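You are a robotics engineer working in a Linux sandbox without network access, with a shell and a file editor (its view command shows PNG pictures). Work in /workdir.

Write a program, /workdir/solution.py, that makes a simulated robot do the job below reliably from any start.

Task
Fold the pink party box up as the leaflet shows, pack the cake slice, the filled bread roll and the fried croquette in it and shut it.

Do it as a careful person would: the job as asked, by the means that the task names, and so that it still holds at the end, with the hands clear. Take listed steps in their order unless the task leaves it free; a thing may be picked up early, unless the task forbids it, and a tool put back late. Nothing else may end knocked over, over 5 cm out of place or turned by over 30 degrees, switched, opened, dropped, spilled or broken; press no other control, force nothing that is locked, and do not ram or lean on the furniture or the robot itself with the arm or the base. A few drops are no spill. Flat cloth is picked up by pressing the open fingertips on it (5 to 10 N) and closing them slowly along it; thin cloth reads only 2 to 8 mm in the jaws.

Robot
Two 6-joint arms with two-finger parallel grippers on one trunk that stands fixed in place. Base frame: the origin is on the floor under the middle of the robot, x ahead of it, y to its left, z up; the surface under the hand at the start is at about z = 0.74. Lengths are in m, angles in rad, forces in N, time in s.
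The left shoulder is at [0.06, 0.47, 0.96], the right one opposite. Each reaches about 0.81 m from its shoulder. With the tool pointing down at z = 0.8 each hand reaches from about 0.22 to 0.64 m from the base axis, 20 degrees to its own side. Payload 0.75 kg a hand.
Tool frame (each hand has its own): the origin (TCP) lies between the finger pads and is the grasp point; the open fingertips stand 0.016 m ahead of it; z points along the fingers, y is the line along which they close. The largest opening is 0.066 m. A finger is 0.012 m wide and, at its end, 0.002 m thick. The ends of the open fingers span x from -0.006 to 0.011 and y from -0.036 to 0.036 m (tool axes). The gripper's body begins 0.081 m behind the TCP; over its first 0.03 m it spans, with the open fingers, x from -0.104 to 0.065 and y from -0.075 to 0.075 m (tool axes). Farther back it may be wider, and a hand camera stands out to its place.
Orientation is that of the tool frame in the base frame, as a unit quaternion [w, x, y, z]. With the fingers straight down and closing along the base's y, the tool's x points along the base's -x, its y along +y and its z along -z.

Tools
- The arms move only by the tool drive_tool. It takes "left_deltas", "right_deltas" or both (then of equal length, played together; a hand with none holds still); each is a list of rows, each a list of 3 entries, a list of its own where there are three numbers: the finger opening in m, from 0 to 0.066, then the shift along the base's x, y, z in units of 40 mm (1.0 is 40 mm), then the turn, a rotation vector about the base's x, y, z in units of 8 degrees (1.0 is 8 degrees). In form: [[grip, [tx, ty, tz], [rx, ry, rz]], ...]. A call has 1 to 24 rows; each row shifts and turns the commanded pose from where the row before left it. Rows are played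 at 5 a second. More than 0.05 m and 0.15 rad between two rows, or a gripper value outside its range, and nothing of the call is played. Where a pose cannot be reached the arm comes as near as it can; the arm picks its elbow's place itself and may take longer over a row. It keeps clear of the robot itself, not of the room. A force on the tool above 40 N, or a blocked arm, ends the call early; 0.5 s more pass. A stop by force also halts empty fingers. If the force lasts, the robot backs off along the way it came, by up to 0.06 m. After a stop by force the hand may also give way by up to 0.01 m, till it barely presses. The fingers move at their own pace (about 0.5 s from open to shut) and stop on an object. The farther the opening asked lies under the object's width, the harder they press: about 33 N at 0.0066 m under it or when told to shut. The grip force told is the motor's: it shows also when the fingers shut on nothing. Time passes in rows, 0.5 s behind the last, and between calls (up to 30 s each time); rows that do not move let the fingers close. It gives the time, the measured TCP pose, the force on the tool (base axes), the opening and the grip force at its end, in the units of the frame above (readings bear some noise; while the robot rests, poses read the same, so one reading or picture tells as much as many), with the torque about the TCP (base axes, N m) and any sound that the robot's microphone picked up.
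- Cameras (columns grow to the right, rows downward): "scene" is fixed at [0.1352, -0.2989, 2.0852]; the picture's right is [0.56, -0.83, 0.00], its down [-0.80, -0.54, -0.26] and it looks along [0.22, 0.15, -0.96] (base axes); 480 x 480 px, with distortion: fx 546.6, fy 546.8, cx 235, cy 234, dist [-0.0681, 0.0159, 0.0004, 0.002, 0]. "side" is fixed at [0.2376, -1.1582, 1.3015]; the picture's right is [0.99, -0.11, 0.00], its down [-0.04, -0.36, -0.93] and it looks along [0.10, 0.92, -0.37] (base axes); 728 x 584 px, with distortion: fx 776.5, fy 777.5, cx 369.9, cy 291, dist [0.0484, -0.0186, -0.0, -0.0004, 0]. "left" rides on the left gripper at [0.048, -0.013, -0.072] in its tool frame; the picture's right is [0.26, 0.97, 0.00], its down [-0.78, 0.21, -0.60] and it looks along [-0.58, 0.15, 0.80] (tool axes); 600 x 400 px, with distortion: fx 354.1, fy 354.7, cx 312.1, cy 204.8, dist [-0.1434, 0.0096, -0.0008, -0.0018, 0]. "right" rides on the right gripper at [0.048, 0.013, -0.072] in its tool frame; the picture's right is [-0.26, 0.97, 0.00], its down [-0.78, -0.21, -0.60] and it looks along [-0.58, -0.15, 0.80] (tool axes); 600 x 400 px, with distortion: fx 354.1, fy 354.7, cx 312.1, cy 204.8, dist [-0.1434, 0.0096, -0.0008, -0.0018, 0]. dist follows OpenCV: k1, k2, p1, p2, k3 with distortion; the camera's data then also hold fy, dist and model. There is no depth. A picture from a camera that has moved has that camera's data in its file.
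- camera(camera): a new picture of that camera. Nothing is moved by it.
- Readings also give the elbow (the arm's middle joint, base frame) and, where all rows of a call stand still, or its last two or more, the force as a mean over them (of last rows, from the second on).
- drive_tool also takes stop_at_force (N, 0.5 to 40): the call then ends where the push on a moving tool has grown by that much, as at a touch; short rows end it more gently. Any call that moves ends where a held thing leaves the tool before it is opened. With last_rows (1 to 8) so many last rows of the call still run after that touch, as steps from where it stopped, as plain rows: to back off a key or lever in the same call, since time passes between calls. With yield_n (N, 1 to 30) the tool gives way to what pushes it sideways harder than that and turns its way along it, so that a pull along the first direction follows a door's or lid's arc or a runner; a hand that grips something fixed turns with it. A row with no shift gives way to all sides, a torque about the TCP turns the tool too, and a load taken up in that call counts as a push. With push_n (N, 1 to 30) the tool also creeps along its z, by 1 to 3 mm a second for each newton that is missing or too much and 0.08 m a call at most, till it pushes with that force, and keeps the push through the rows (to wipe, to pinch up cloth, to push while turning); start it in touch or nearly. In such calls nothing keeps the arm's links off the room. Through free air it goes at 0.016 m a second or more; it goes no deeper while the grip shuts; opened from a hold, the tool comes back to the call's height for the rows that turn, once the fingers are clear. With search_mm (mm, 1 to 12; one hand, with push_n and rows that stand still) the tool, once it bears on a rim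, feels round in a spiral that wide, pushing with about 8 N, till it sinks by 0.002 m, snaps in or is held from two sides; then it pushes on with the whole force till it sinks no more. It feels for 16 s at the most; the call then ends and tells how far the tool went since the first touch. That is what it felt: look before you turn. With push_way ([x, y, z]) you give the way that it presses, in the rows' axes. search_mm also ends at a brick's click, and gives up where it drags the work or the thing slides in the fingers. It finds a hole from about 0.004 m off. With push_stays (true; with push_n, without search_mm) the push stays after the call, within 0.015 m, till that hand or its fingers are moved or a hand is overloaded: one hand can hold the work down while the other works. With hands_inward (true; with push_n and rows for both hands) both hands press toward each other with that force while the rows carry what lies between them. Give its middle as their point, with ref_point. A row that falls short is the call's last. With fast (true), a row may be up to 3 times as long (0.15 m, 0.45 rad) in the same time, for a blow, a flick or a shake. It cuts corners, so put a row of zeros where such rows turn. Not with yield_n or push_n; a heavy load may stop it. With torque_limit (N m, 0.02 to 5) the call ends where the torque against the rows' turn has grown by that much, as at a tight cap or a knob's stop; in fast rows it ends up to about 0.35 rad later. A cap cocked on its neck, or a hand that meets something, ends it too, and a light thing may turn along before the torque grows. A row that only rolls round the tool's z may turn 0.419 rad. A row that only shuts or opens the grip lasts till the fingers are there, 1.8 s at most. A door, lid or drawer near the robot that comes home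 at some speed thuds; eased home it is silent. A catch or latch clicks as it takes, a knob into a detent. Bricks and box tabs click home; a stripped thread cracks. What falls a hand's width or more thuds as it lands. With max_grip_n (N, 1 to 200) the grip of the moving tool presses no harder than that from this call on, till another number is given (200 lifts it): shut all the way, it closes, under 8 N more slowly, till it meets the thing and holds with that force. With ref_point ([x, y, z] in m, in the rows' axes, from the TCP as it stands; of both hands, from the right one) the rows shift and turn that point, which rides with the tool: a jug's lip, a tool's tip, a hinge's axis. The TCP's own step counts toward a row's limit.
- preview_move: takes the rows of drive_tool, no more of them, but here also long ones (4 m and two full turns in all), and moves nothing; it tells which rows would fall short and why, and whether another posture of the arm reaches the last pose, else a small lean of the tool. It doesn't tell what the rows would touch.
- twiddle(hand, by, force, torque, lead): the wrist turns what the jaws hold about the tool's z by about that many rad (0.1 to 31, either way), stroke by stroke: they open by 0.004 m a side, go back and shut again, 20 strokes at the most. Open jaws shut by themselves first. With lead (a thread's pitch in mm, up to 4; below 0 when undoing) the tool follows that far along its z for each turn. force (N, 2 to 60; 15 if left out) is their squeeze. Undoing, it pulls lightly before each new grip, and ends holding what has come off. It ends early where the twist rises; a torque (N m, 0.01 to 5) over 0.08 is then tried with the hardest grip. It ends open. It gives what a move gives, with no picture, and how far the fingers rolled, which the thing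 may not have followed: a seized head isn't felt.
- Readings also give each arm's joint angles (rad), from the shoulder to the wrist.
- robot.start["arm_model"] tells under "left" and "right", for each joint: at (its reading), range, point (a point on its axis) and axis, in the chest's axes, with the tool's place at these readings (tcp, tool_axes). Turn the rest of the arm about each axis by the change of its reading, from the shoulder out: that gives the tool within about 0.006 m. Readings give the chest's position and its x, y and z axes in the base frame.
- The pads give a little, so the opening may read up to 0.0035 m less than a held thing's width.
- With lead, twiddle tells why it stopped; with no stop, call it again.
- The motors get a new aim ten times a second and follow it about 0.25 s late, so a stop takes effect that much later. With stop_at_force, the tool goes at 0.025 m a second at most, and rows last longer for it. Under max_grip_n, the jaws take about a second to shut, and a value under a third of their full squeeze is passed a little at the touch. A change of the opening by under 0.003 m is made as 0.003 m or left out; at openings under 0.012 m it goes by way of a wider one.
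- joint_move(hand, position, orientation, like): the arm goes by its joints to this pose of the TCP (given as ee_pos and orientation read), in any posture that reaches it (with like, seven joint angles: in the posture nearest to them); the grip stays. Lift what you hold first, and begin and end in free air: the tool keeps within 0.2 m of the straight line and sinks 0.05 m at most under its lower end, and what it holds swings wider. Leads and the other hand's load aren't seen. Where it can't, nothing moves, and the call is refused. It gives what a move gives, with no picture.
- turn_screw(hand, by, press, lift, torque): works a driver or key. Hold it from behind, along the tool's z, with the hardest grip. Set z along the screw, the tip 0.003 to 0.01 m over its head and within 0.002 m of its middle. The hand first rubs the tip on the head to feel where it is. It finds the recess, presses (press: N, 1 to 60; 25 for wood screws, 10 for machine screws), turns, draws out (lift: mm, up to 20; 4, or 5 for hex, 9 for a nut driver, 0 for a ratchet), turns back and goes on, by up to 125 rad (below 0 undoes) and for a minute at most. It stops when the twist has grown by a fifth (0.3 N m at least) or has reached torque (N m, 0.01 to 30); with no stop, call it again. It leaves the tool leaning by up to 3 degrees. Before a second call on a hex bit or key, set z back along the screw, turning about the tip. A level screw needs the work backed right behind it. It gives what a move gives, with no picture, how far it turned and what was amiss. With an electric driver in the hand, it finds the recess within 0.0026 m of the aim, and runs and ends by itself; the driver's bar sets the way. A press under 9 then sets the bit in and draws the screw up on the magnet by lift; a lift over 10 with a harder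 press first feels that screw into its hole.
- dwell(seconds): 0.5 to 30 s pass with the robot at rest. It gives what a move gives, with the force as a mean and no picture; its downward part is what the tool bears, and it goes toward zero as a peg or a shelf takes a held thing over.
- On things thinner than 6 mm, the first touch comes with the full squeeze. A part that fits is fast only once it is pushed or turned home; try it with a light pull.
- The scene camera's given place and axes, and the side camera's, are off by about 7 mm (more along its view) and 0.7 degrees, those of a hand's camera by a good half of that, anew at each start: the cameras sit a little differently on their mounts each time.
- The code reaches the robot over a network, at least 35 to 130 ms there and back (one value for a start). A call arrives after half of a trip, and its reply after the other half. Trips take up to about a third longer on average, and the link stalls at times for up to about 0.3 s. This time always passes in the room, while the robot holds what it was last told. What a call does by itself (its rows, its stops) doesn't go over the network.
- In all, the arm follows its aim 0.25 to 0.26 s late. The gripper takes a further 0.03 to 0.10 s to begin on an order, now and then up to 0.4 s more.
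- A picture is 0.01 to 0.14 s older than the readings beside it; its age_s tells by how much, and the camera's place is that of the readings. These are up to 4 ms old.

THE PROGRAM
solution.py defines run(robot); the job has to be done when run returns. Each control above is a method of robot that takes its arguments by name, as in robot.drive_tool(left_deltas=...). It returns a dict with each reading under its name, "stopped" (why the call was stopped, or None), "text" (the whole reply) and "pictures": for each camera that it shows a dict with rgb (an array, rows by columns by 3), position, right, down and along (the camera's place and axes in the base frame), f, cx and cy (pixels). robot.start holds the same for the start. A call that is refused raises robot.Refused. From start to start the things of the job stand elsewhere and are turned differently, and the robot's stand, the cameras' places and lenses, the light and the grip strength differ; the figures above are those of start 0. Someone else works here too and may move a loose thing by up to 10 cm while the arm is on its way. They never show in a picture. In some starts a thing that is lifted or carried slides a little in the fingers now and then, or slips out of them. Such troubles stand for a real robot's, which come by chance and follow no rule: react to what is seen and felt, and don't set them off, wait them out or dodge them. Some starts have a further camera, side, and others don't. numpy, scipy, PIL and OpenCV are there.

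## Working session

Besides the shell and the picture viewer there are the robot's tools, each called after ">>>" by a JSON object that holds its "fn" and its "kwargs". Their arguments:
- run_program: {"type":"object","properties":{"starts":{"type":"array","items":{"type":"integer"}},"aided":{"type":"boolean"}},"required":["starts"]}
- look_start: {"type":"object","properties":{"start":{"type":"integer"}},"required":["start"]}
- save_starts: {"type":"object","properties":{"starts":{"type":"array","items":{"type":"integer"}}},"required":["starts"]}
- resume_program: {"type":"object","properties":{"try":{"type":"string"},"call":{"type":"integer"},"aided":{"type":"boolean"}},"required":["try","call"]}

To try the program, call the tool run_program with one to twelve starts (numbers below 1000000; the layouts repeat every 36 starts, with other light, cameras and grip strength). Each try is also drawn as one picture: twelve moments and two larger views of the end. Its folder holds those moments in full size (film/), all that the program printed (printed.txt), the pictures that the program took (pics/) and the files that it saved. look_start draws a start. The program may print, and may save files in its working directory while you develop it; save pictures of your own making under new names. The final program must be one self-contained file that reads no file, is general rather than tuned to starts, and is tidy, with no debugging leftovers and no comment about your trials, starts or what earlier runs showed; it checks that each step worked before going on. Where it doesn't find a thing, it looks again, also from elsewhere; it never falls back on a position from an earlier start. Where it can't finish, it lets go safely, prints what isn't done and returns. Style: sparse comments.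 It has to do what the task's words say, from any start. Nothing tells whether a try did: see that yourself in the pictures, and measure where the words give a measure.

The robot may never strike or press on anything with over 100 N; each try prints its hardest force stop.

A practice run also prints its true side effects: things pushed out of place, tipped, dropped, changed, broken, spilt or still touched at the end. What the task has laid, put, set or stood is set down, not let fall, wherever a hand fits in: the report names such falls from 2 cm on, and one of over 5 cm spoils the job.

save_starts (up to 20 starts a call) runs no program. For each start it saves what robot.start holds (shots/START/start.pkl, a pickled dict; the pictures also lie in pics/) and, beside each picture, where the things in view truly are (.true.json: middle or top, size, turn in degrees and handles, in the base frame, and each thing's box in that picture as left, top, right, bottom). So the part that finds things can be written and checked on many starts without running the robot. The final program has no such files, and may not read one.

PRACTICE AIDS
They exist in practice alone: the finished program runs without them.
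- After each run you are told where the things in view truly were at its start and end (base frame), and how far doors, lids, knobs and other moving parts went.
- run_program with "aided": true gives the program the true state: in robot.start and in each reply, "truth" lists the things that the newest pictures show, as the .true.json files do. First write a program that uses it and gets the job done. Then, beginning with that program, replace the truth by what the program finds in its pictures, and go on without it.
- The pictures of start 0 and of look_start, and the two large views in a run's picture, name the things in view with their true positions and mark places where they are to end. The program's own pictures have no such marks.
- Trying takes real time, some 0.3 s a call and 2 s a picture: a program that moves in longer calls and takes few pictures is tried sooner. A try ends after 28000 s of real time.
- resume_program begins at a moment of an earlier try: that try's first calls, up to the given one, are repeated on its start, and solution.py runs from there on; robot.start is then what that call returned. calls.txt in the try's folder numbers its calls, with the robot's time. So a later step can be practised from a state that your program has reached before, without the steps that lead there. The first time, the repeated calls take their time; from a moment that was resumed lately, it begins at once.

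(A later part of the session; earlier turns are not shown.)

```bash
cd /workdir && for s in 0 7 13 20; do echo == $s; cat runs/065_start$s/log.txt | cut -c1-260 | tail -42; done
```

```text
== 0
  #361 let_go l:e=[ 6 -3  7] F=[ 1 -3  8] g=29 r:e=[ 6 -3  1] F=[6 8 0] g=30 | fw=77 iw=90 lfe=89 rfe=87 box=419,35,6
  #362 let_go l:e=[ 5 -3  4] F=[-1  1 -4] g=30 r:e=[10 -7 -4] F=[ 0  0 -3] g=30 | fw=54 wt=13 iw=62 rfe=82 box=422,47,7
#367 inspect 229/304 180/323 660/4 610/62 at 420,46,7 err [-2.2 -1.1 -0.4] fw~47(51) wt~37(12) iw~38(60) | fw=51 iw=60
  leaves ls=90(91) lfe=94(88)?0.62/0.58 rs=82(83) rfe=88(81)?0.59/0.47
table 234.0 -552.0 foods cake [ 301. -281.] err [-1.9 -1.2] -0 t0 brea [ 495. -282.] err [-1.  -1.1] 15 t0 croq [ 607. -286.] err [-1.8 -0.2] -1 t0
goal [398.  60.   2.] m=1
plan [420.  46.   7.] m=1 r:1(things) c=1 z=[0.2 0. ] b=[-1.  -0.1] 0 l:8(things) c=8 z=[ 0.1 -0.5] b=[-0.7 -0.7] 0
#373 confirm 56/1 at 419,46,7 err [-2.7 -1.2 -0.3] wt~37(12) iw~38(60) |
  #374 approach r:e=[ 0 -4  1] F=[1 1 2] g=66 l:e=[5 6 3] F=[-3  2  3] g=0 |
  #375 press l:e=[4 2 3] F=[-4  4  8] g=0 | box=423,45,7
  #376 press l:e=[0 1 0] F=[ 0 -4 18] g=0 | box=423,46,7
#377 confirm 0/0 at 419,46,7 err [-3.7 -0.2 -0.3] wt~37(12) iw~38(60) |
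#378 confirm 260/0 at 420,46,7 err [-2.6 -0.4 -0.2] wt~37(12) iw~38(60) |
  #379 roll_front r:e=[ 1  3 14] F=[-1  4 13] g=20 | fw=90 wt=34 iw=123 rs=86 rfe=90 box=423,47,7
  #380 roll_front r:e=[1 3 5] F=[ 6 10  0] g=32 | wt=30 iw=125
  #381 roll_front r:e=[ 1 -3  3] F=[ 4  8 -1] g=9 | wt=56 iw=122
  #382 roll_front r:e=[ 1 -4  3] F=[ -8 -12   7] g=8 | wt=59 iw=120
  #383 roll_front r:e=[ 2 -4  2] F=[-10 -16   7] g=9 | box=423,48,7
  #384 roll_front r:e=[-2 -1 -5] F=[ 7 13 -6] g=30 | wt=47 iw=118
  #385 roll_front r:e=[-1 -2 -3] F=[ 6 10 -4] g=33 |
  #386 roll_front r:e=[ 0 -3 -3] F=[ 8 14  1] g=9 | wt=58 iw=121
  #387 roll_front r:e=[-1 -4 -3] F=[-6 -9  2] g=8 |
  #388 roll_front r:e=[ 0 -4 -3] F=[ -9 -12   3] g=9 | wt=60 iw=119 box=424,48,8
  #389 roll_front r:e=[-1 -2 -6] F=[ 7 12 -4] g=30 | wt=49 iw=117
  #390 roll_front r:e=[ 0 -2 -3] F=[ 6 11 -4] g=33 |
  #391 roll_front r:e=[ 0 -3 -4] F=[10 15 -1] g=10 | wt=58 iw=121 rs=88 box=424,48,7
  #392 roll_front r:e=[-1 -4 -4] F=[ -8 -11   2] g=8 | box=423,48,7
  #393 roll_front r:e=[ 0 -4 -3] F=[-10 -15   4] g=9 | wt=60 iw=119 box=424,48,7 t1
  #394 roll_front r:e=[-1 -1 -5] F=[ 7 13 -5] g=30 | wt=49 iw=116 box=424,48,7
#399 inspect 0/613 0/691 0/621 0/555 at 420,46,7 err [ 19.4 207.6  21.8] fw~47(51) wt~37(32) iw~38(71) | fw=51 wt=32 iw=71 rfe=86 box=401,-162,-15
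#403 inspect 414/188 319/225 585/2 523/42 at 399,-161,-15 err [-1.8  0.8  0.3] fw~47(51) wt~47(32) iw~49(71) |
  leaves ls=90(91) lfe=9(88) rs=88(88) rfe=6(86)?0.64/0.49
goal [398.  60.  -8.] m=9
drag [398.  60.  -8.] m=4 l:5(j7) c=4 z=[ 0.2 -0.3] b=[ 1. -0.] [  0 165   3] r:4(j7) c=5 z=[0.2 0.2] b=[ 0.5 -0.9] [  0 -30   3]
#407 confirm 87/11 at 401,-163,-15 err [ 0.3 -0.9  0.4] wt~47(32) iw~50(71) |
#408 !! stopped in row 4 (right hand): the force on the tool passed its limit at 40 N (the readings are from after the stop); the commanded pose is now the measured one
trying again: stopped in row 4 (right hand): the force on the tool passed its limit at 40 N (the readings are from after the stop); the commanded pose is now the measured one
  #409 let_go l:e=[-2 -3  0] F=[ 7 -9 -3] g=30 r:e=[-3 -8 -6] F=[ 4  5 -3] g=30 | fw=38 wt=36 iw=87 rs=91 box=386,-186,-17
  #410 let_go l:e=[ 3 -6 12] F=[ 0  0 -4] g=30 r:e=[ 0 -7 -2] F=[ 0  0 -4] g=30 | wt=33 iw=71
#415 inspect 455/131 at 386,-181,-17 err [-0.2  5.4 -0.3] wt~46(33) iw~52(71) |
table 234.0 -552.0 foods cake [ 293. -291.] err [-1.2 -0.1] -0 t0 brea [ 495. -282.] err [-1.  -0.8] 15 t0 croq [ 607. -286.] err [-1.7  0.2] -0 t0
NOT DONE lock the front wall
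== 7
#268 confirm 180/1 at 425,61,3 err [-0.   4.5  0.4] |
  #269 lift_edge r:e=[-3  1  1] F=[  0 -10   0] g=66 | wt=2 box=425,59,3
  #270 lift_edge r:e=[-6 12  6] F=[ 2 -4 -3] g=66 | fw=13 wt=27 iw=20 box=426,59,2
  #271 lift_edge r:e=[ 0 -3 -2] F=[1 2 2] g=66 | fw=0 wt=9 iw=6 box=426,60,2
  #272 raise_front r:e=[ 4 -1  2] F=[ -5 -10   2] g=66 | fw=90 wt=21 iw=14 lfe=90 rfe=93 box=426,59,2
  #273 raise_front r:e=[ 6 -6 -1] F=[ 4  5 -2] g=66 | fw=43 wt=11 iw=7 lfe=88 rfe=78
#278 inspect 670/0 650/1 558/89 558/86 at 425,68,3 err [-0.   3.8 -0.2] fw~39(42) wt~14(11) iw~10(7) | box=425,64,3
=== step 9 lock the front wall from call 278 cpu 49
plan [425.  68.   3.] m=8 r:8(things) c=2 z=[0.3 0. ] b=[-0.9 -0. ] 0 l:9(things) c=8 z=[ 0.2 -0.5] b=[0.8 0.6] 0
#282 confirm 64/9 at 426,69,3 err [0.7 4.8 0.2] |
  #283 approach r:e=[-1 -5 -2] F=[1 0 3] g=66 l:e=[3 4 1] F=[-5  2  2] g=0 |
  #284 press l:e=[7 3 4] F=[-6  5 12] g=0 | box=426,63,3
  #285 press l:e=[1 0 0] F=[-10   6  28] g=0 |
#286 confirm 19/1 at 426,67,4 err [0.1 4.2 0.5] |
#287 confirm 234/0 at 427,66,3 err [ 0.7  3.5 -0.3] |
#288 !! stopped in row 15 (right hand): the force on the tool passed its limit at 43 N (the readings are from after the stop); the commanded pose is now the measured one
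trying again: stopped in row 15 (right hand): the force on the tool passed its limit at 43 N (the readings are from after the stop); the commanded pose is now the measured one
  #289 let_go l:e=[ 6 -2  9] F=[ 3 -4 -3] g=30 r:e=[ 6 -1  4] F=[ 6 10  0] g=31 | fw=85 wt=16 iw=66 ls=90 rfe=88 box=431,67,2
  #290 let_go l:e=[ 5  2 12] F=[-1 -1 -4] g=30 r:e=[ 7 -2  2] F=[ 0  0 -4] g=31 | fw=56 wt=12 iw=44 rfe=79 box=434,116,3
#295 inspect 0/417 0/435 168/337 0/475 at 427,66,3 err [ -7.3 -49.5  -0.3] fw~40(47) wt~13(11) iw~9(41) | fw=47 iw=41
#299 inspect 574/168 410/195 615/25 626/0 at 434,120,3 err [-0.1  4.  -0.1] fw~47(47) wt~26(11) iw~26(41) |
  leaves ls=90(90) lfe=92(87)?0.82/0.68 rs=76(78) rfe=78(78)?0.79/0.63
table 238.0 -500.0 foods cake [ 497. -334.] err [ 5.5 22.1] 0 t90 brea [ 376. -281.] err [3.8 4.2] -65 t0 croq [ 452. -325.] err [4.5 4.1] 7 t0
goal [418.  20.   2.] m=-1
trying again: no place is found for the next step
  #302 let_go l:e=[ 2 -1  4] F=[ 2  1 -3] g=66 r:e=[3 7 4] F=[ 4 -3  0] g=66 |
  #303 let_go l:e=[ 0 -1  3] F=[-3  0 -3] g=66 r:e=[0 7 0] F=[ 0  0 -3] g=66 |
#307 inspect 651/0 at 434,120,3 err [-0.1  4.  -0. ] wt~26(11) iw~26(41) |
table 238.0 -500.0 foods cake [ 496. -334.] err [ 5.2 22.2] 1 t90 brea [ 376. -281.] err [4.  4.2] -65 t0 croq [ 453. -325.] err [4.5 4.2] 7 t0
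goal [418.  20.   2.] m=-0
trying again: no place is found for the next step
  #310 let_go l:e=[0 0 4] F=[ 1  0 -2] g=66 r:e=[0 6 2] F=[ 4 -4  1] g=66 |
  #311 let_go l:e=[-1  0  3] F=[ 0  0 -4] g=66 r:e=[0 6 1] F=[ 3 -2 -1] g=66 |
#315 inspect 658/2 at 434,120,3 err [0. 4. 0.] wt~26(11) iw~27(41) |
table 238.0 -500.0 foods cake [ 496. -334.] err [ 5.4 22.1] 1 t90 brea [ 376. -281.] err [4.1 4.4] -65 t0 croq [ 453. -325.] err [4.6 4.3] 7 t0
goal [418.  20.   2.] m=-0
trying again: no place is found for the next step
  #318 let_go l:e=[1 0 4] F=[-1 -1 -2] g=66 r:e=[0 6 2] F=[ 4 -2  0] g=66 |
  #319 let_go l:e=[1 1 3] F=[ 0  0 -4] g=66 r:e=[0 5 1] F=[ 4 -2  1] g=66 |
#323 inspect 666/2 at 434,120,3 err [-0.   4.1  0. ] wt~27(11) iw~27(41) |
table 238.0 -500.0 foods cake [ 496. -334.] err [ 5.5 22.3] 1 t90 brea [ 376. -281.] err [4.2 4.2] -65 t0 croq [ 453. -325.] err [4.7 4.3] 7 t0
NOT DONE lock the front wall
== 13
#410 confirm 41/5 at 389,-3,2 err [12.7  4.   1.5] wt~51(33) iw~51(71) | rbe=73
  #411 approach r:e=[1 0 0] F=[0 1 2] g=66 l:e=[4 0 2] F=[-3  4  3] g=0 |
  #412 press l:e=[ 3 -3  2] F=[-5  7  8] g=0 |
  #413 press l:e=[ 0 -1  0] F=[-9 12 27] g=0 | box=376,-8,1
#414 confirm 0/0 at 389,-3,2 err [12.7  5.   1.5] wt~51(33) iw~51(71) |
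#415 confirm 243/0 at 388,-5,2 err [12.1  3.2  0.8] wt~52(33) iw~51(71) |
#416 !! stopped in row 15 (right hand): the force on the tool passed its limit at 40 N (the readings are from after the stop); the commanded pose is now the measured one
trying again: stopped in row 15 (right hand): the force on the tool passed its limit at 40 N (the readings are from after the stop); the commanded pose is now the measured one
  #417 let_go l:e=[ 3 -4  8] F=[ 2 -1 -4] g=30 r:e=[ 2 -1 11] F=[ 5  8 -2] g=30 | box=372,-4,2
  #418 let_go l:e=[ 2 -4 16] F=[ 1  0 -4] g=30 r:e=[ 2  1 12] F=[-1  0 -4] g=30 |
#423 inspect 613/78 654/3 648/3 625/53 at 384,-2,3 err [11.7  2.   0.7] fw~49(52) wt~51(33) iw~56(71) |
  leaves ls=90(91) lfe=3(88)?0.54/0.45 rs=92(92)?0.79/0.62 rfe=80(89)?0.44/0.44
table 202.0 -500.0 foods cake [ 502. -281.] err [12.7  4.4] -0 t0 brea [ 286. -260.] err [13.8  2.2] -39 t0 croq [ 359. -307.] err [13.3  2.9] -1 t0
plan [384.  -2.   3.] m=7 r:22(things) c=0 z=[0. 0.] b=[-1. -0.] 0 l:7(things) c=8 z=[ 0.1 -0.6] b=[-0.8 -0.6] 0
#429 confirm 47/1 at 384,-1,3 err [12.5  3.2  1.3] wt~51(33) iw~56(71) |
  #430 approach r:e=[ 3 -5  3] F=[1 2 2] g=66 l:e=[7 5 4] F=[-2  3  3] g=0 |
  #431 press l:e=[4 4 2] F=[ 0  3 10] g=0 | box=372,-5,2
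  #432 press l:e=[0 1 0] F=[ 1 -5 18] g=0 | box=372,-4,2
#433 confirm 0/0 at 384,-1,3 err [12.5  3.2  1.3] wt~51(33) iw~56(71) |
#434 confirm 249/1 at 384,-2,3 err [11.5  2.1  0.7] wt~51(33) iw~57(71) |
#435 !! stopped in row 15 (right hand): the force on the tool passed its limit at 47 N (the readings are from after the stop); the commanded pose is now the measured one
trying again: stopped in row 15 (right hand): the force on the tool passed its limit at 47 N (the readings are from after the stop); the commanded pose is now the measured one
  #436 let_go l:e=[ 5 -3  8] F=[ 3 -5  5] g=29 r:e=[ 5 -5 -4] F=[ 5  8 -2] g=30 | fw=38 wt=39 iw=83 rbe=71 box=371,3,4
  #437 let_go l:e=[8 4 2] F=[ 0  0 -4] g=30 r:e=[ 9 -2 -5] F=[-2  1 -4] g=30 | fw=41 wt=33 iw=71 box=371,4,5
#442 inspect 405/194 651/6 653/5 571/43 at 383,6,5 err [11.9  2.5 -0.2] fw~37(41) wt~51(33) iw~56(71) |
  leaves ls=90(91) lfe=4(88)?0.57/0.53 rs=92(92) rfe=87(88)?0.58/0.47
table 202.0 -500.0 foods cake [ 502. -281.] err [12.8  4.2] -0 t0 brea [ 286. -260.] err [13.7  2.2] -39 t0 croq [ 359. -307.] err [13.2  3. ] -0 t0
plan [383.   6.   5.] m=8 r:19(things) c=0 z=[0. 0.] b=[-1.  -0.1] 0 l:8(things) c=8 z=[ 0.1 -0.6] b=[0.2 0.8] 0
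#448 confirm 42/0 at 383,4,5 err [12.3 -0.4  0.4] wt~51(33) iw~56(71) |
  #449 approach r:e=[ 2 -8  1] F=[1 1 2] g=66 l:e=[ 6  9 -1] F=[-4  4  4] g=0 | box=373,4,4
  #450 press l:e=[4 3 3] F=[-3  6 11] g=0 | box=374,2,4
  #451 press l:e=[0 0 0] F=[ 2 -6 20] g=0 |
#452 confirm 0/0 at 383,4,5 err [9.3 1.6 1.4] wt~51(33) iw~56(71) |
#453 confirm 251/0 at 385,4,5 err [11.2  1.9  0.5] wt~51(33) iw~56(71) |
#454 !! stopped in row 15 (right hand): the force on the tool passed its limit at 40 N (the readings are from after the stop); the commanded pose is now the measured one
trying again: stopped in row 15 (right hand): the force on the tool passed its limit at 40 N (the readings are from after the stop); the commanded pose is now the measured one
  #455 let_go l:e=[4 1 3] F=[ 3 -7  4] g=30 r:e=[ 6 -6 -1] F=[4 7 0] g=30 | fw=34 wt=40 iw=79 ls=87 lbe=103 rs=84 rbe=77 rfe=78 box=383,8,2
  #456 let_go l:e=[3 1 0] F=[ 0  0 -4] g=30 r:e=[ 8 -7 -4] F=[-1  1 -4] g=30 | fw=39 wt=31 iw=66 lbe=88 box=382,9,2
#461 inspect 536/134 338/191 582/61 485/99 at 394,11,3 err [11.7  2.3  0.6] fw~36(39) wt~48(31) iw~52(66) |
  leaves ls=84(86) lfe=56(88)?0.62/0.62 rs=82(83) rfe=81(78)?0.65/0.51
table 202.0 -500.0 foods cake [ 502. -281.] err [13.1  4.1] 0 t0 brea [ 286. -260.] err [13.7  2.2] -39 t0 croq [ 359. -307.] err [13.2  3. ] -0 t0
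NOT DONE lock the front wall
== 20
#248 confirm 41/6 at 419,64,3 err [-4.9  1.8  1. ] |
  #249 lift_edge r:e=[-2  1 -1] F=[ 0 -7 -2] g=66 | box=425,62,2
  #250 lift_edge r:e=[-2  9  8] F=[ 1 -4 -2] g=66 | fw=3 wt=34 iw=23 box=425,63,2
  #251 lift_edge r:e=[ 3 -4 -1] F=[0 2 3] g=66 | fw=-0 wt=10 iw=5
  #252 raise_front r:e=[-3  1  2] F=[ -5 -10   1] g=66 | fw=89 wt=25 iw=15 lfe=90 rfe=93
  #253 raise_front r:e=[ 3 -5  0] F=[ 4  7 -2] g=66 | fw=42 wt=14 iw=8 lfe=87 rfe=79
#258 inspect 646/5 648/4 554/97 573/89 at 416,70,2 err [-5.6  2.7  0.2] fw~42(41) wt~11(14) iw~9(8) | box=422,67,2
=== step 9 lock the front wall from call 258 cpu 47
plan [416.  70.   2.] m=6 r:6(things) c=2 z=[0.3 0. ] b=[-0.9 -0. ] 0 l:10(things) c=8 z=[-0.1 -0.5] b=[ 1.  -0.1] 0
#262 confirm 63/4 at 416,69,2 err [-5.8  2.   0.1] |
  #263 approach r:e=[-2  0  0] F=[0 1 3] g=66 l:e=[2 2 0] F=[-5  4  3] g=0 |
  #264 press l:e=[5 1 3] F=[-6  4  8] g=0 | box=427,66,2
  #265 press l:e=[0 0 0] F=[-11   4  24] g=0 |
#266 confirm 14/0 at 419,67,2 err [-8.2  1.1 -0.1] |
#267 confirm 204/0 at 421,69,2 err [-6.5  2.7 -0.4] |
#268 !! stopped in row 15 (right hand): the force on the tool passed its limit at 40 N (the readings are from after the stop); the commanded pose is now the measured one
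trying again: stopped in row 15 (right hand): the force on the tool passed its limit at 40 N (the readings are from after the stop); the commanded pose is now the measured one
  #269 let_go l:e=[ 1 -8  9] F=[-2 -2  1] g=29 r:e=[ 6  3 13] F=[ 3  6 -1] g=32 | fw=88 wt=21 iw=43 lfe=90 rfe=91 box=433,73,1
  #270 let_go l:e=[ 2 -3 11] F=[ 0  0 -4] g=30 r:e=[ 7  5 19] F=[-6 -9  0] g=32 | fw=47 wt=14 iw=30 lfe=87 rfe=79 box=435,128,2
#275 inspect 0/444 0/466 0/539 0/511 at 421,69,2 err [-14.5 -59.3  -0.4] fw~42(47) wt~12(14) iw~9(30) |
#279 inspect 577/175 551/202 602/34 647/0 at 429,130,2 err [-6.4  2.5 -0.1] fw~46(47) wt~22(14) iw~23(30) |
  leaves ls=92(90) lfe=92(87)?0.79/0.64 rs=74(76) rfe=78(79)?0.86/0.67
table 230.0 -456.0 foods cake [ 300. -278.] err [-5.8  2.4] -0 t0 brea [ 401. -282.] err [-4.1  2. ] 31 t0 croq [ 498. -282.] err [-4.4  3.3] 2 t0
goal [418.  20.   2.] m=-1
trying again: no place is found for the next step
  #282 let_go l:e=[3 0 7] F=[ 0  0 -2] g=66 r:e=[ 0  3 -1] F=[ 4 -2  1] g=66 |
  #283 let_go l:e=[ 3 -2  6] F=[-1  0 -4] g=66 r:e=[ 0  3 -1] F=[ 6 -3  0] g=66 |
#287 inspect 652/0 at 429,130,2 err [-6.5  2.5 -0.1] wt~22(14) |
table 230.0 -456.0 foods cake [ 300. -277.] err [-5.6  2.6] -2 t0 brea [ 401. -282.] err [-4.4  2.1] 31 t0 croq [ 498. -282.] err [-4.3  3.3] 2 t0
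goal [418.  20.   2.] m=-1
trying again: no place is found for the next step
  #290 let_go l:e=[1 0 5] F=[ 1 -1 -4] g=66 r:e=[2 1 1] F=[ 5 -2  1] g=66 |
  #291 let_go l:e=[0 0 4] F=[ 0 -1 -3] g=66 r:e=[0 2 1] F=[-5  1 -2] g=66 |
#295 inspect 663/0 at 429,130,2 err [-6.4  2.5 -0.1] wt~23(14) |
table 230.0 -456.0 foods cake [ 301. -277.] err [-5.1  2.5] -2 t0 brea [ 401. -282.] err [-4.4  2.1] 31 t0 croq [ 498. -282.] err [-4.3  3.2] 1 t0
goal [418.  20.   2.] m=-1
trying again: no place is found for the next step
  #298 let_go l:e=[1 0 6] F=[ 1  0 -2] g=66 r:e=[3 0 3] F=[ 0 -1  0] g=66 |
  #299 let_go l:e=[0 0 4] F=[ 1 -1 -3] g=66 r:e=[0 2 0] F=[-5  1 -2] g=66 |
#303 inspect 664/1 at 429,130,2 err [-6.4  2.5 -0. ] wt~23(14) |
table 230.0 -456.0 foods cake [ 301. -277.] err [-4.7  2.5] -1 t0 brea [ 401. -282.] err [-4.4  2. ] 31 t0 croq [ 498. -282.] err [-4.3  3.2] 2 t0
NOT DONE lock the front wall
```

```bash
cd /workdir && grep -n "cake\|carry\|carried\|grasp" runs/065_start7/log.txt | cut -c1-240 | head -20; ls runs/065_start7; grep -h -A12 '"cake' shots/7/pics/000_scene.true.json | head -40
```

```text
19:table 238.0 -500.0 foods cake [609. -80.] err [0.7 2.1] 0 t0 brea [ 377. -221.] err [0.6 3.3] 25 t0 croq [ 498. -185.] err [0.1 3.8] 1 t0
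21:grasp brea [ 380. -222.] err [3.7 2.3] 25 t0
22:carry [ 380. -280.] m=28 r:28(j7) c=0 z=[0. 0.] b=[-0. -1.] 0
23:  #59 carry r:e=[ 4 -2 -1] F=[1 0 2] g=66 |
24:  #60 carry r:e=[ 2 -3  0] F=[0 1 2] g=66 |
25:  #61 carry r:e=[ 2 -5 -3] F=[1 0 4] g=42 |
26:  #62 carry r:e=[ 1 -2 -3] F=[ 4  3 -4] g=42 |
27:  #63 carry r:e=[-1 -4 -1] F=[-2 -1  2] g=42 |
28:  #64 carry r:e=[ 0 -3 -2] F=[-1  0  0] g=58 |
29:  #65 carry r:e=[ 1 -1 -1] F=[ 6  3 -2] g=66 |
30:carried brea [ 376. -282.] err [3.9 2.7] -65 t0 in box axes [ 219.9 -285.5]
31:grasp croq [ 502. -188.] err [3.8 0.9] 1 t0
32:carry [ 500. -280.] m=32 r:32(j7) c=0 z=[0. 0.] b=[-1.   0.2] 0
33:  #70 carry r:e=[ 1 -1  2] F=[1 0 2] g=44 |
34:  #71 carry r:e=[ 0  0 -1] F=[0 0 2] g=44 |
35:  #72 carry r:e=[-2 -1 -4] F=[-2 -2  3] g=23 |
36:  #74 carry r:e=[ 1 -3 -3] F=[ 8  3 -3] g=23 |
37:  #75 carry r:e=[ 2 -3  0] F=[-1 -1  2] g=23 |
38:  #76 carry r:e=[ 1 -4 -1] F=[-4 -1  1] g=31 |
39:  #77 carry r:e=[ 0  2 -1] F=[ 8  2 -2] g=66 |
calls.txt
film
film.png
log.txt
looks.pkl
moves.pkl
pics
printed.txt
solution.py
state.pkl
{"time_s": 0.0, "things": [{"name": "pink party box", "centre": [0.395, 0.075, 0.741], "size": [0.163, 0.133, 0.003], "yaw": -41.0, "tilt": 0, "foot_top_z": [0.74, 0.743], "box": [233, 243, 265, 311]}, {"name": "cake slice", "centre": [0.608, -0.082, 0.754], "size": [0.054, 0.042, 0.028], "yaw": 167.0, "tilt": 0, "foot_top_z": [0.74, 0.768], "box": [261, 166, 283, 193]}, {"name": "pink party box inside", "top": [0.396, 0.076, 0.743], "size": [0.136, 0.096], "yaw": -41.0}, {"name": "filled bread roll", "centre": [0.376, -0.224, 0.754], "size": [0.051, 0.051, 0.028], "yaw": 155.0, "tilt": 0, "foot_top_z": [0.74, 0.768], "box": [358, 213, 380, 234]}, {"name": "fried croquette", "centre": [0.498, -0.189, 0.75], "size":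 [0.058, 0.024, 0.021], "yaw": -14.0, "tilt": 0, "foot_top_z": [0.74, 0.761], "box": [322, 182, 337, 203]}, {"name": "pink party box left side", "centre": [0.311, 0.147, 0.741], "moves": "turns", "axis": [0.65, 0.76, 0.0], "pivot": [0.334, 0.128, 0.741], "now": -0.0, "shut_open": [90.0, 0.0], "box": [231, 309, 286, 342]}, {"name": "pink party box left front ear", "centre": [0.251, 0.077, 0.741], "handles": [[0.245, 0.052, 0.741]], "moves": "turns", "axis": [-0.76, 0.65, 0.0], "pivot": [0.27, 0.1, 0.741], "now": -0.0, "shut_open": [90.0, 0.0], "box": [286, 320, 313, 343]}, {"name": "pink party box left back ear", "centre": [0.372, 0.217, 0.741], "handles": [[0.396, 0.227, 0.741]], "moves": "turns", "axis": [0.76, -0.65, 0.0], "pivot": [0.352, 0.195, 0.741], "now": 0.0, "shut_open": [90.0, 0.0], "box": [206, 306, 234, 332]}, {"name": "pink party box front wall", "centre": [0.333, 0.002, 0.741], "moves": "turns", "axis": [-0.76, 0.65, 0.0], "pivot": [0.352, 0.024, 0.741], "now": -0.0, "shut_open": [90.0, 0.0], "box": [304, 265, 319, 321]}, {"name": "pink party box back wall", "centre": [0.458, 0.147, 0.741], "moves": "turns", "axis": [0.76, -0.65, 0.0], "pivot": [0.439, 0.125, 0.741], "now": -0.0, "shut_open": [90.0, 0.0], "box": [208, 240, 244, 308]}, {"name": "pink party box wall top", "centre": [0.311, -0.022, 0.741], "moves": "turns", "axis": [-0.76, 0.65, 0.0], "pivot": [0.314, -0.02, 0.741], "now": -0.0, "shut_open": [90.0, 0.0], "box": [314, 256, 322, 320]}, {"name": "pink party box inner wall", "centre": [0.291, -0.047, 0.741], "handles": [[0.277, -0.062, 0.741]], "moves": "turns", "axis": [-0.76, 0.65, 0.0], "pivot": [0.309, -0.025, 0.741], "now": -0.0, "shut_open": [90.0, 0.0], "box": [316, 256, 346, 322]}, {"name": "pink party box right side", "centre": [0.479, 0.002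, 0.741], "moves": "turns", "axis": [-0.65, -0.76, 0.0], "pivot": [0.457, 0.021, 0.741], "now": -0.0, "shut_open": [90.0, 0.0], "box": [244, 225, 299, 245]}, {"name": "pink party box left lid wing", "centre": [0.445, 0.282, 0.741], "handles": [[0.438, 0.307, 0.741]], "moves": "turns", "axis": [0.65, 0.76, 0.0], "pivot": [0.459, 0.266, 0.741], "now": 0.0, "shut_open": [90.0, 0.0], "box": [161, 295, 207, 319]}, {"name": "pink party box right front ear", "centre": [0.418, -0.068, 0.741], "handles": [[0.4, -0.082, 0.741]], "moves": "turns", "axis": [-0.76, 0.65, 0.0], "pivot": [0.438, -0.046, 0.741], "now": -0.0, "shut_open": [90.0, 0.0], "box": [297, 231, 322, 253]}, {"name": "pink party box lid", "centre": [0.517, 0.216, 0.741], "moves": "turns", "axis": [0.76, -0.65, 0.0], "pivot": [0.477, 0.169, 0.741], "now": -0.0, "shut_open": [90.0, 0.0], "box": [159, 234, 220, 303]}]}
```

```bash
cd /workdir && sed -n '/=== step 2/,/=== step 9/p' runs/065_start0/log.txt | cut -c1-200 | grep -v "approach\|confirm" | head -120
```

```text
=== step 2 fold up a side from call 76 cpu 9
goal [360. 135.  12.] m=20
drag [360. 135.  12.] m=9 l:9(j7) c=6 z=[ 0.3 -0.2] b=[0.6 0.8] [105   0   3] r:21(j7) c=5 z=[0.2 0.3] b=[ 1.  -0.1] [   0 -100    3]
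  #82 press l:e=[3 1 2] F=[ 2 -2 11] g=0 r:e=[-2  1  2] F=[-1 -3 10] g=0 |
  #83 press l:e=[0 0 0] F=[-13  10  13] g=0 r:e=[0 0 0] F=[ 1 -1 13] g=0 |
  #84 drag l:e=[ 3 -3  1] F=[ 6 -3 -4] g=0 r:e=[ 3 -1  0] F=[ 0 -1 -4] g=0 | box=373,129,9
#89 inspect 450/7 at 372,129,9 err [-1.4 -0.5  0.1] |
plan [372. 129.   9.] m=18 l:23(things) c=2 z=[-0.2 -0.4] b=[-0.3  0.9] 0 r:18(platform) c=3 z=[0.5 0.3] b=[ 0.9 -0.4] 0
  #95 press r:e=[6 1 3] F=[ -4 -11   7] g=0 |
  #96 press r:e=[ 1  1 -1] F=[ -6 -13  24] g=0 | box=374,130,9
  #98 lift_edge l:e=[5 4 2] F=[6 5 9] g=66 |
  #99 lift_edge l:e=[-24 -18  -8] F=[ 7 -5 -4] g=66 | rs=9
  #100 lift_edge l:e=[2 4 0] F=[-8  4  2] g=66 |
  #103 fold_over l:e=[-2 -1  2] F=[-1  3 19] g=18 | rs=161 rbe=-77 rfe=-77
  #104 fold_over l:e=[ 1  3 -2] F=[-1  0 -3] g=66 | rs=93 rbe=-41 rfe=-41
#109 inspect 447/12 364/62 242/108 223/141 226/142 at 373,126,9 err [0.  0.2 0.2] | box=373,126,9
  leaves rs=93(93)?0.72/0.63 rfe=-40(-41) rbe=-40(-41)
=== step 3 fold up a side from call 109 cpu 13
goal [438.  60.   2.] m=13
drag [438.  60.   2.] m=11 l:11(j7) c=3 z=[ 0.2 -0.2] b=[1.  0.1] [  0 -30   3] r:17(j7) c=6 z=[0.2 0.3] b=[1. 0.] [   0 -165    3]
  #114 press l:e=[3 1 2] F=[-2  4 13] g=0 r:e=[-2  2  3] F=[-4 -5 10] g=0 |
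  #115 press l:e=[0 0 0] F=[-4  1 14] g=0 r:e=[0 0 0] F=[-3 -6 15] g=0 |
  #116 drag l:e=[6 1 4] F=[ 5 -6 -4] g=0 r:e=[-1  4  1] F=[ 1  2 -4] g=0 | box=429,65,6
#120 inspect 525/2 at 431,65,7 err [1.5 0.4 0.5] |
plan [431.  65.   7.] m=11 r:15(j7) c=2 z=[0.2 0.4] b=[ 0.3 -0.9] 0 l:11(things) c=7 z=[ 0.2 -0.5] b=[0.1 0.8] 0
  #126 press l:e=[7 4 5] F=[-6  5 12] g=0 | box=431,63,6
  #127 press l:e=[0 0 0] F=[-5  1 24] g=0 |
  #130 lift_edge r:e=[ 4 -2  0] F=[-9  0 -3] g=66 | box=436,64,7
  #131 lift_edge r:e=[ 42 -19   7] F=[ 0 -1 -3] g=66 | ls=7 box=440,64,9
  #132 lift_edge r:e=[-1 -1  1] F=[2 1 3] g=66 |
  #135 fold_over r:e=[8 0 5] F=[-5 -5 15] g=16 | ls=160 lbe=-76 lfe=-76 box=441,67,7
  #136 fold_over r:e=[-1  3  0] F=[ 0 -2 -4] g=66 | ls=94 lbe=-42 lfe=-42
#141 inspect 642/1 586/51 572/57 455/94 455/97 at 436,71,8 err [0.2 0.3 0. ] | box=436,71,8
  leaves ls=92(94) lfe=-44(-42) lbe=-40(-42)
=== step 4 fold in an ear from call 141 cpu 22
plan [436.  71.   8.] m=21 l:22(things) c=0 z=[ 0.1 -0.5] b=[ 0.1 -0.9] 0 r:21(j7) c=3 z=[0.  0.6] b=[-1.  -0.1] 0
  #147 press r:e=[1 5 2] F=[0 0 4] g=0 |
  #148 press r:e=[ 0  0 -1] F=[ -9 -12  24] g=0 |
  #152 fold_ear l:e=[5 0 3] F=[-7  4  3] g=40 | rs=83 rbe=153 box=436,72,8
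  #153 fold_ear l:e=[ 3  4 -2] F=[ 0  1 -4] g=40 | rbe=84
#158 inspect 617/2 590/51 at 435,70,8 err [ 0.9  0.7 -0.1] | box=434,69,8
  leaves rs=82(83) rbe=86(84)
=== step 5 fold in an ear from call 158 cpu 24
plan [435.  70.   8.] m=9 l:9(j7) c=0 z=[ 0.1 -0.5] b=[-0.1  0.9] 0 r:20(j7) c=5 z=[0.1 0.6] b=[0.6 0.7] 0
  #164 press r:e=[0 6 5] F=[-8 -8  9] g=0 | box=438,70,8
  #165 press r:e=[ 1  1 -1] F=[ -8 -13  25] g=0 |
  #169 fold_ear l:e=[-3 -4 -1] F=[-3  4  2] g=40 | ls=83 lbe=154 box=438,71,8
  #170 fold_ear l:e=[ 2  4 -4] F=[ 0 -1 -4] g=40 | lbe=86
#175 inspect 632/3 573/47 at 436,68,8 err [ 0.4 -0.   0.3] | box=436,68,8
  leaves ls=82(83) lbe=87(86)
=== step 6 fold in an ear from call 175 cpu 26
goal [418.  60.  -8.] m=18
drag [418.  60.  -8.] m=10 l:10(j7) c=3 z=[ 0.3 -0.2] b=[1.  0.2] [ 0 90  3] r:21(j7) c=5 z=[0.2 0.3] b=[1.  0.1] [   0 -100    3]
  #180 press l:e=[1 2 3] F=[-7  7 16] g=0 r:e=[-3  3  3] F=[-5 -6 11] g=0 | box=436,67,8
  #181 press l:e=[0 0 0] F=[-2  0 13] g=0 r:e=[0 0 0] F=[-1 -4 12] g=0 |
  #182 drag l:e=[3 2 0] F=[ 1 -1 -5] g=0 r:e=[2 0 0] F=[ 2  2 -5] g=0 | box=429,57,0
#186 inspect 638/1 at 430,57,-0 err [ 0.6  0.1 -0.2] |
drag [418.  60.  -8.] m=12 l:12(j7) c=3 z=[ 0.3 -0.2] b=[1.  0.1] [ 0 90  3] r:20(j7) c=5 z=[0.2 0.3] b=[1. 0.] [   0 -100    3]
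  #191 press l:e=[0 2 2] F=[-7  6 17] g=0 r:e=[-4  3  3] F=[-2 -2 12] g=0 | box=430,56,0
  #192 press l:e=[0 0 0] F=[-3 -1 13] g=0 r:e=[0 0 0] F=[ 1 -2 14] g=0 |
  #193 drag l:e=[ 2 -1 -2] F=[ 1 -1 -3] g=0 r:e=[3 1 1] F=[ 4  5 -4] g=0 | box=429,56,-1
#197 inspect 642/1 at 430,56,-1 err [ 1.  -0.4 -0.2] |
drag [418.  60.  -8.] m=11 l:11(things) c=3 z=[ 0.3 -0.2] b=[1.  0.1] [ 0 90  3] r:20(j7) c=5 z=[0.2 0.3] b=[1. 0.] [   0 -100    3]
  #202 press l:e=[0 1 2] F=[-5  5 15] g=0 r:e=[-2  0  3] F=[-4 -7 14] g=0 |
  #203 press l:e=[0 0 0] F=[-4  2 16] g=0 r:e=[0 0 0] F=[-3 -5 14] g=0 |
  #204 drag l:e=[ 1 -2 -1] F=[ 1 -1 -4] g=0 r:e=[ 4 -2  0] F=[ 2  3 -4] g=0 | box=426,58,-3
#208 inspect 625/3 at 426,58,-3 err [ 0.3 -0.1  0. ] |
plan [426.  58.  -3.] m=7 r:7(reach) c=0 z=[0.  0.5] b=[-0.  -0.9] 0 l:15(things) c=2 z=[ 0.1 -0.4] b=[-1.  0.] 0
  #214 press l:e=[0 1 1] F=[-1  2  9] g=0 |
  #215 press l:e=[0 0 0] F=[ 0  2 24] g=0 |
  #219 fold_ear r:e=[ 3 -1  0] F=[-9 -7  3] g=40 | rs=80 rfe=144
  #220 fold_ear r:e=[ 3 -6 -5] F=[-1 -1 -4] g=40 | rfe=79
  #221 fold_ear r:e=[-2  3 -5] F=[14 10 -4] g=40 | rs=92 rfe=75
  #222 fold_ear r:e=[ 5 -5 -5] F=[-1  0 -4] g=40 |
#227 inspect 591/9 536/80 at 425,61,-3 err [ 1.8 -0.2  0.9] | box=423,61,-4
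  leaves rs=94(92) rfe=76(75)
=== step 7 fold in an ear from call 227 cpu 38
plan [425.  61.  -3.] m=7 r:7(things) c=0 z=[0.  0.5] b=[-0.  -0.9] 0 l:18(things) c=2 z=[-0.1 -0.4] b=[ 1.  -0.1] 0
  #233 press l:e=[0 1 1] F=[-3  4  9] g=0 |
  #234 press l:e=[0 0 0] F=[-4  3 25] g=0 |
  #238 fold_ear r:e=[-12  10   1] F=[-5 -8  2] g=40 | ls=77 lfe=155
  #239 fold_ear r:e=[ 4  0 -2] F=[ 0 -1 -3] g=40 | ls=79 lfe=86 rs=89 rfe=66
  #240 fold_ear r:e=[-1  0  0] F=[-10  -6   3] g=40 | ls=92
  #241 fold_ear r:e=[-2  0  0] F=[ 0  0 -4] g=40 |
#246 inspect 665/3 610/32 at 422,64,-3 err [-0.4 -0.1  0.6] | box=422,64,-4
  leaves ls=92(92) lfe=86(86)
=== step 8 raise the front from call 246 cpu 43
goal [418.  60.   2.] m=6
drag [418.  60.   2.] m=14 l:21(things) c=5 z=[ 0.2 -0.3] b=[ 0.4 -0.8] [  0 -30   3] r:14(j7) c=6 z=[0.2 0.2] b=[ 1.  -0.1] [   0 -165    3]
  #251 press l:e=[2 2 2] F=[-1  2 10] g=0 r:e=[-2  1  3] F=[-4 -4 14] g=0 |
  #252 press l:e=[0 0 0] F=[-3  1 13] g=0 r:e=[0 0 0] F=[-1 -4 13] g=0 |
  #253 drag l:e=[5 0 2] F=[ 4 -4 -4] g=0 r:e=[0 3 1] F=[ 2  1 -5] g=0 | box=421,60,-1
#257 inspect 634/0 at 421,60,-1 err [-0.4  0.2  0.4] |
plan [421.  60.  -1.] m=6 r:10(reach) c=3 z=[0.5 0.2] b=[-0.8  0.2] 0 l:6(things) c=6 z=[-0.2 -0.5] b=[0.1 0.8] 0
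  #263 press l:e=[6 2 4] F=[-9  6  8] g=0 | rs=92 rbe=82 box=425,58,-1
  #264 press l:e=[0 0 0] F=[-8  3 23] g=0 | box=426,58,-1
  #266 lift_edge r:e=[0 1 2] F=[ -2 -13  -1] g=66 |
  #267 lift_edge r:e=[-2 11  8] F=[ 1 -7  0] g=66 | wt=27 iw=35 box=426,59,-1
  #268 lift_edge r:e=[ 1 -1 -2] F=[0 0 2] g=66 | wt=7 iw=11
  #269 raise_front r:e=[-6  5  0] F=[ -5 -11   1] g=66 | fw=90 wt=19 iw=23 ls=90 lfe=90 rs=78 rfe=92
  #270 raise_front r:e=[ 2 -2 -3] F=[ 4  7 -3] g=66 | fw=43 wt=10 iw=13 lfe=86 rfe=79 box=427,59,-1
#275 inspect 559/83 468/143 462/151 463/152 at 424,64,-1 err [-1.4 -0.3 -0.1] fw~42(42) wt~12(10) iw~12(13) | box=425,64,-1
=== step 9 lock the front wall from call 275 cpu 108
```

```bash
cd /workdir && sed -n '39,70p' runs/065_start7/log.txt | cut -c1-240
```

```text
  #77 carry r:e=[ 0  2 -1] F=[ 8  2 -2] g=66 |
carried croq [ 499. -281.] err [2.4 4.2] 1 t0 in box axes [ 312.2 -203.5]
grasp cake [610. -82.] err [1.9 0.1] -0 t0
carry [ 500. -360.] m=5 r:5(j7) c=11 z=[0.1 0.6] b=[-0.2 -0.7] 0
  #82 carry r:e=[3 1 4] F=[-10  -5   2] g=66 |
  #83 carry r:e=[2 3 3] F=[-11  -6   3] g=66 |
  #84 carry r:e=[4 4 5] F=[-5 -3  3] g=44 |
  #86 carry r:e=[ 2  2 -7] F=[-8 -4  2] g=44 |
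  #87 carry r:e=[ 4 -3  1] F=[-3 -2  5] g=45 |
  #88 carry r:e=[ 8 -5  3] F=[-1 -3  6] g=60 |
  #89 carry r:e=[-1 -3 -4] F=[ 8  5 -2] g=66 |
carried cake [ 502. -333.] err [11.2 23. ] 1 t90 in box axes [ 348.5 -241.2]
=== step 2 fold up a side from call 90 cpu 12
goal [360. 135.  12.] m=20
drag [360. 135.  12.] m=5 l:5(j7) c=3 z=[ 0.1 -0.3] b=[ 0.9 -0.4] [ 0 90  3] r:25(j7) c=5 z=[0.3 0.2] b=[ 0.9 -0.5] [   0 -100    3]
#94 confirm 113/0 at 396,77,-41 err [0.7 2.5 0.3] |
  #95 approach l:e=[6 4 4] F=[ 1 -1  3] g=0 r:e=[-1 -1  2] F=[0 1 2] g=0 |
  #96 press l:e=[7 6 3] F=[-4  2 10] g=0 r:e=[-2 -1  2] F=[-5 -6 13] g=0 |
  #97 press l:e=[0 0 0] F=[-8  1  9] g=0 r:e=[0 0 0] F=[ 0  0 14] g=0 |
  #98 drag l:e=[ 9  5 -1] F=[ 1  0 -5] g=0 r:e=[ 6 -2  1] F=[ 3  3 -3] g=0 | box=375,126,-5
#103 inspect 0/291 at 360,135,12 err [-15.   9.  17.] |
#107 inspect 493/0 at 375,128,-5 err [-0.1  2.5  0.4] |
plan [375. 128.  -5.] m=13 l:13(reach) c=4 z=[-0.2 -0.4] b=[-0.1  0.9] 0 r:15(j7) c=3 z=[0.5 0.3] b=[ 0.9 -0.4] 0
#111 confirm 112/1 at 374,129,-4 err [-0.8  2.9  0.6] |
  #112 approach l:e=[6 7 2] F=[1 0 1] g=66 r:e=[-4  3  2] F=[ -2 -11   2] g=0 |
  #113 press r:e=[-2  5  4] F=[ -4 -10   8] g=0 | box=375,127,-5
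  #114 press r:e=[0 0 0] F=[ -6 -15  26] g=0 | box=376,127,-5
#115 confirm 28/0 at 375,128,-4 err [-1.   1.1  0.8] |
  #116 lift_edge l:e=[7 6 2] F=[16 -1  9] g=66 |
  #117 lift_edge l:e=[-16  -9  -5] F=[ 8 -5 -3] g=66 | rs=11 box=375,128,-5
  #118 lift_edge l:e=[5 6 2] F=[-9  4  3] g=66 |
  #121 fold_over l:e=[ 4  1 11] F=[-5  6 27] g=19 | rs=146 rbe=-25 rfe=-25 box=376,129,-5
```

```bash
cd /workdir && ls runs/065_start7/pics | head -40 | tr '\n' ' '; sed -n '78,92p' runs/065_start7/calls.txt | cut -c1-260; cat mont.py
```

```text
000_left.json 000_left.png 000_right.json 000_right.png 000_scene.json 000_scene.png 000_side.json 000_side.png 002_scene.json 002_scene.png 005_scene.json 005_scene.png 006_left.json 006_left.png 007_right.json 007_right.png 011_left.json 011_left.png 016_left.json 016_left.png 021_left.json 021_left.png 027_left.json 027_left.png 032_left.json 032_left.png 037_left.json 037_left.png 041_left.json 041_left.png 045_right.json 045_right.png 051_right.json 051_right.png 055_right.json 055_right.png 057_right.json 057_right.png 060_right.json 060_right.png 78 211.0 s camera
79 214.9 s drive_tool
80 218.3 s drive_tool
81 218.4 s camera
82 219.8 s drive_tool
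83 221.4 s drive_tool
84 225.2 s drive_tool
85 228.7 s drive_tool
86 232.0 s drive_tool
87 234.6 s drive_tool
88 236.4 s drive_tool
89 238.7 s drive_tool
90 238.8 s camera
91 243.0 s drive_tool
92 246.4 s drive_tool
import sys,glob,cv2,numpy as np,os
# usage: mont.py run cols scale name[:x0,y0,x1,y1] ...
run=sorted(glob.glob('runs/*'))[-1] if sys.argv[1]=='last' else (glob.glob(f'runs/{sys.argv[1]}_*') or glob.glob(f'runs/{sys.argv[1]}'))[0]
if os.path.exists("v/a.png"): os.remove("v/a.png")
cols=int(sys.argv[2]); W=int(sys.argv[3]); ims=[]
for a in sys.argv[4:]:
    n,_,c=a.partition(':')
    for f in sorted(glob.glob(f'{run}/pics/{n}.png') or glob.glob(f'{run}/{n}.png')):
        im=cv2.imread(f)
        if c: x0,y0,x1,y1=map(int,c.split(',')); im=im[y0:y1,x0:x1]
        im=cv2.resize(im,(W,int(W*im.shape[0]/im.shape[1])),interpolation=cv2.INTER_CUBIC if W>im.shape[1] else cv2.INTER_AREA)
        cv2.putText(im,os.path.basename(f)[:-4],(4,16),0,0.55,(0,255,255),2); ims.append(im)
rows=[]
for i in range(0,len(ims),cols):
    r=ims[i:i+cols]; H=max(x.shape[0] for x in r)
    r=[np.pad(x,((0,H-x.shape[0]),(0,0),(0,0))) for x in r]+[np.zeros((H,W,3),np.uint8)]*(cols-len(r))
    rows.append(np.hstack(r))
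cv2.imwrite('v/a.png',np.vstack(rows))
```

```bash
cd /workdir && ls runs/065_start7/pics | grep png | sed -n '18,30p' | tr '\n' ' '; python3 mont.py 065_start7 3 520 '08*_right' '09*_right'
```

```text
055_right.png 057_right.png 060_right.png 064_right.png 067_right.png 071_scene.png 073_scene.png 077_right.png 086_right.png 090_right.png 101_right.png 104_right.png 115_right.png 
```

View /workdir/v/a.png

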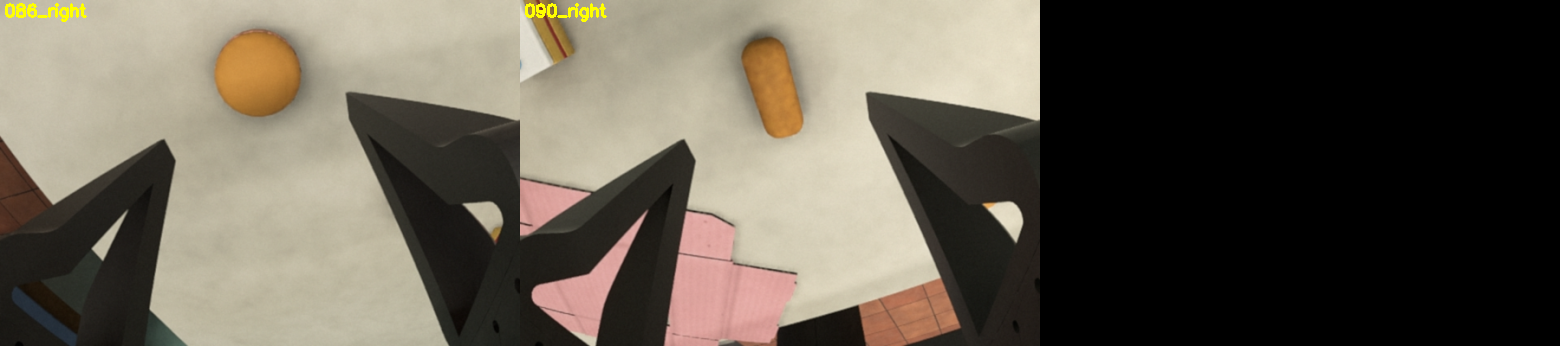

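```bash
cd /workdir && python3 mont.py 065_start7 3 520 '101_right' '104_right' '115_right'
```

```text
(no output)
```

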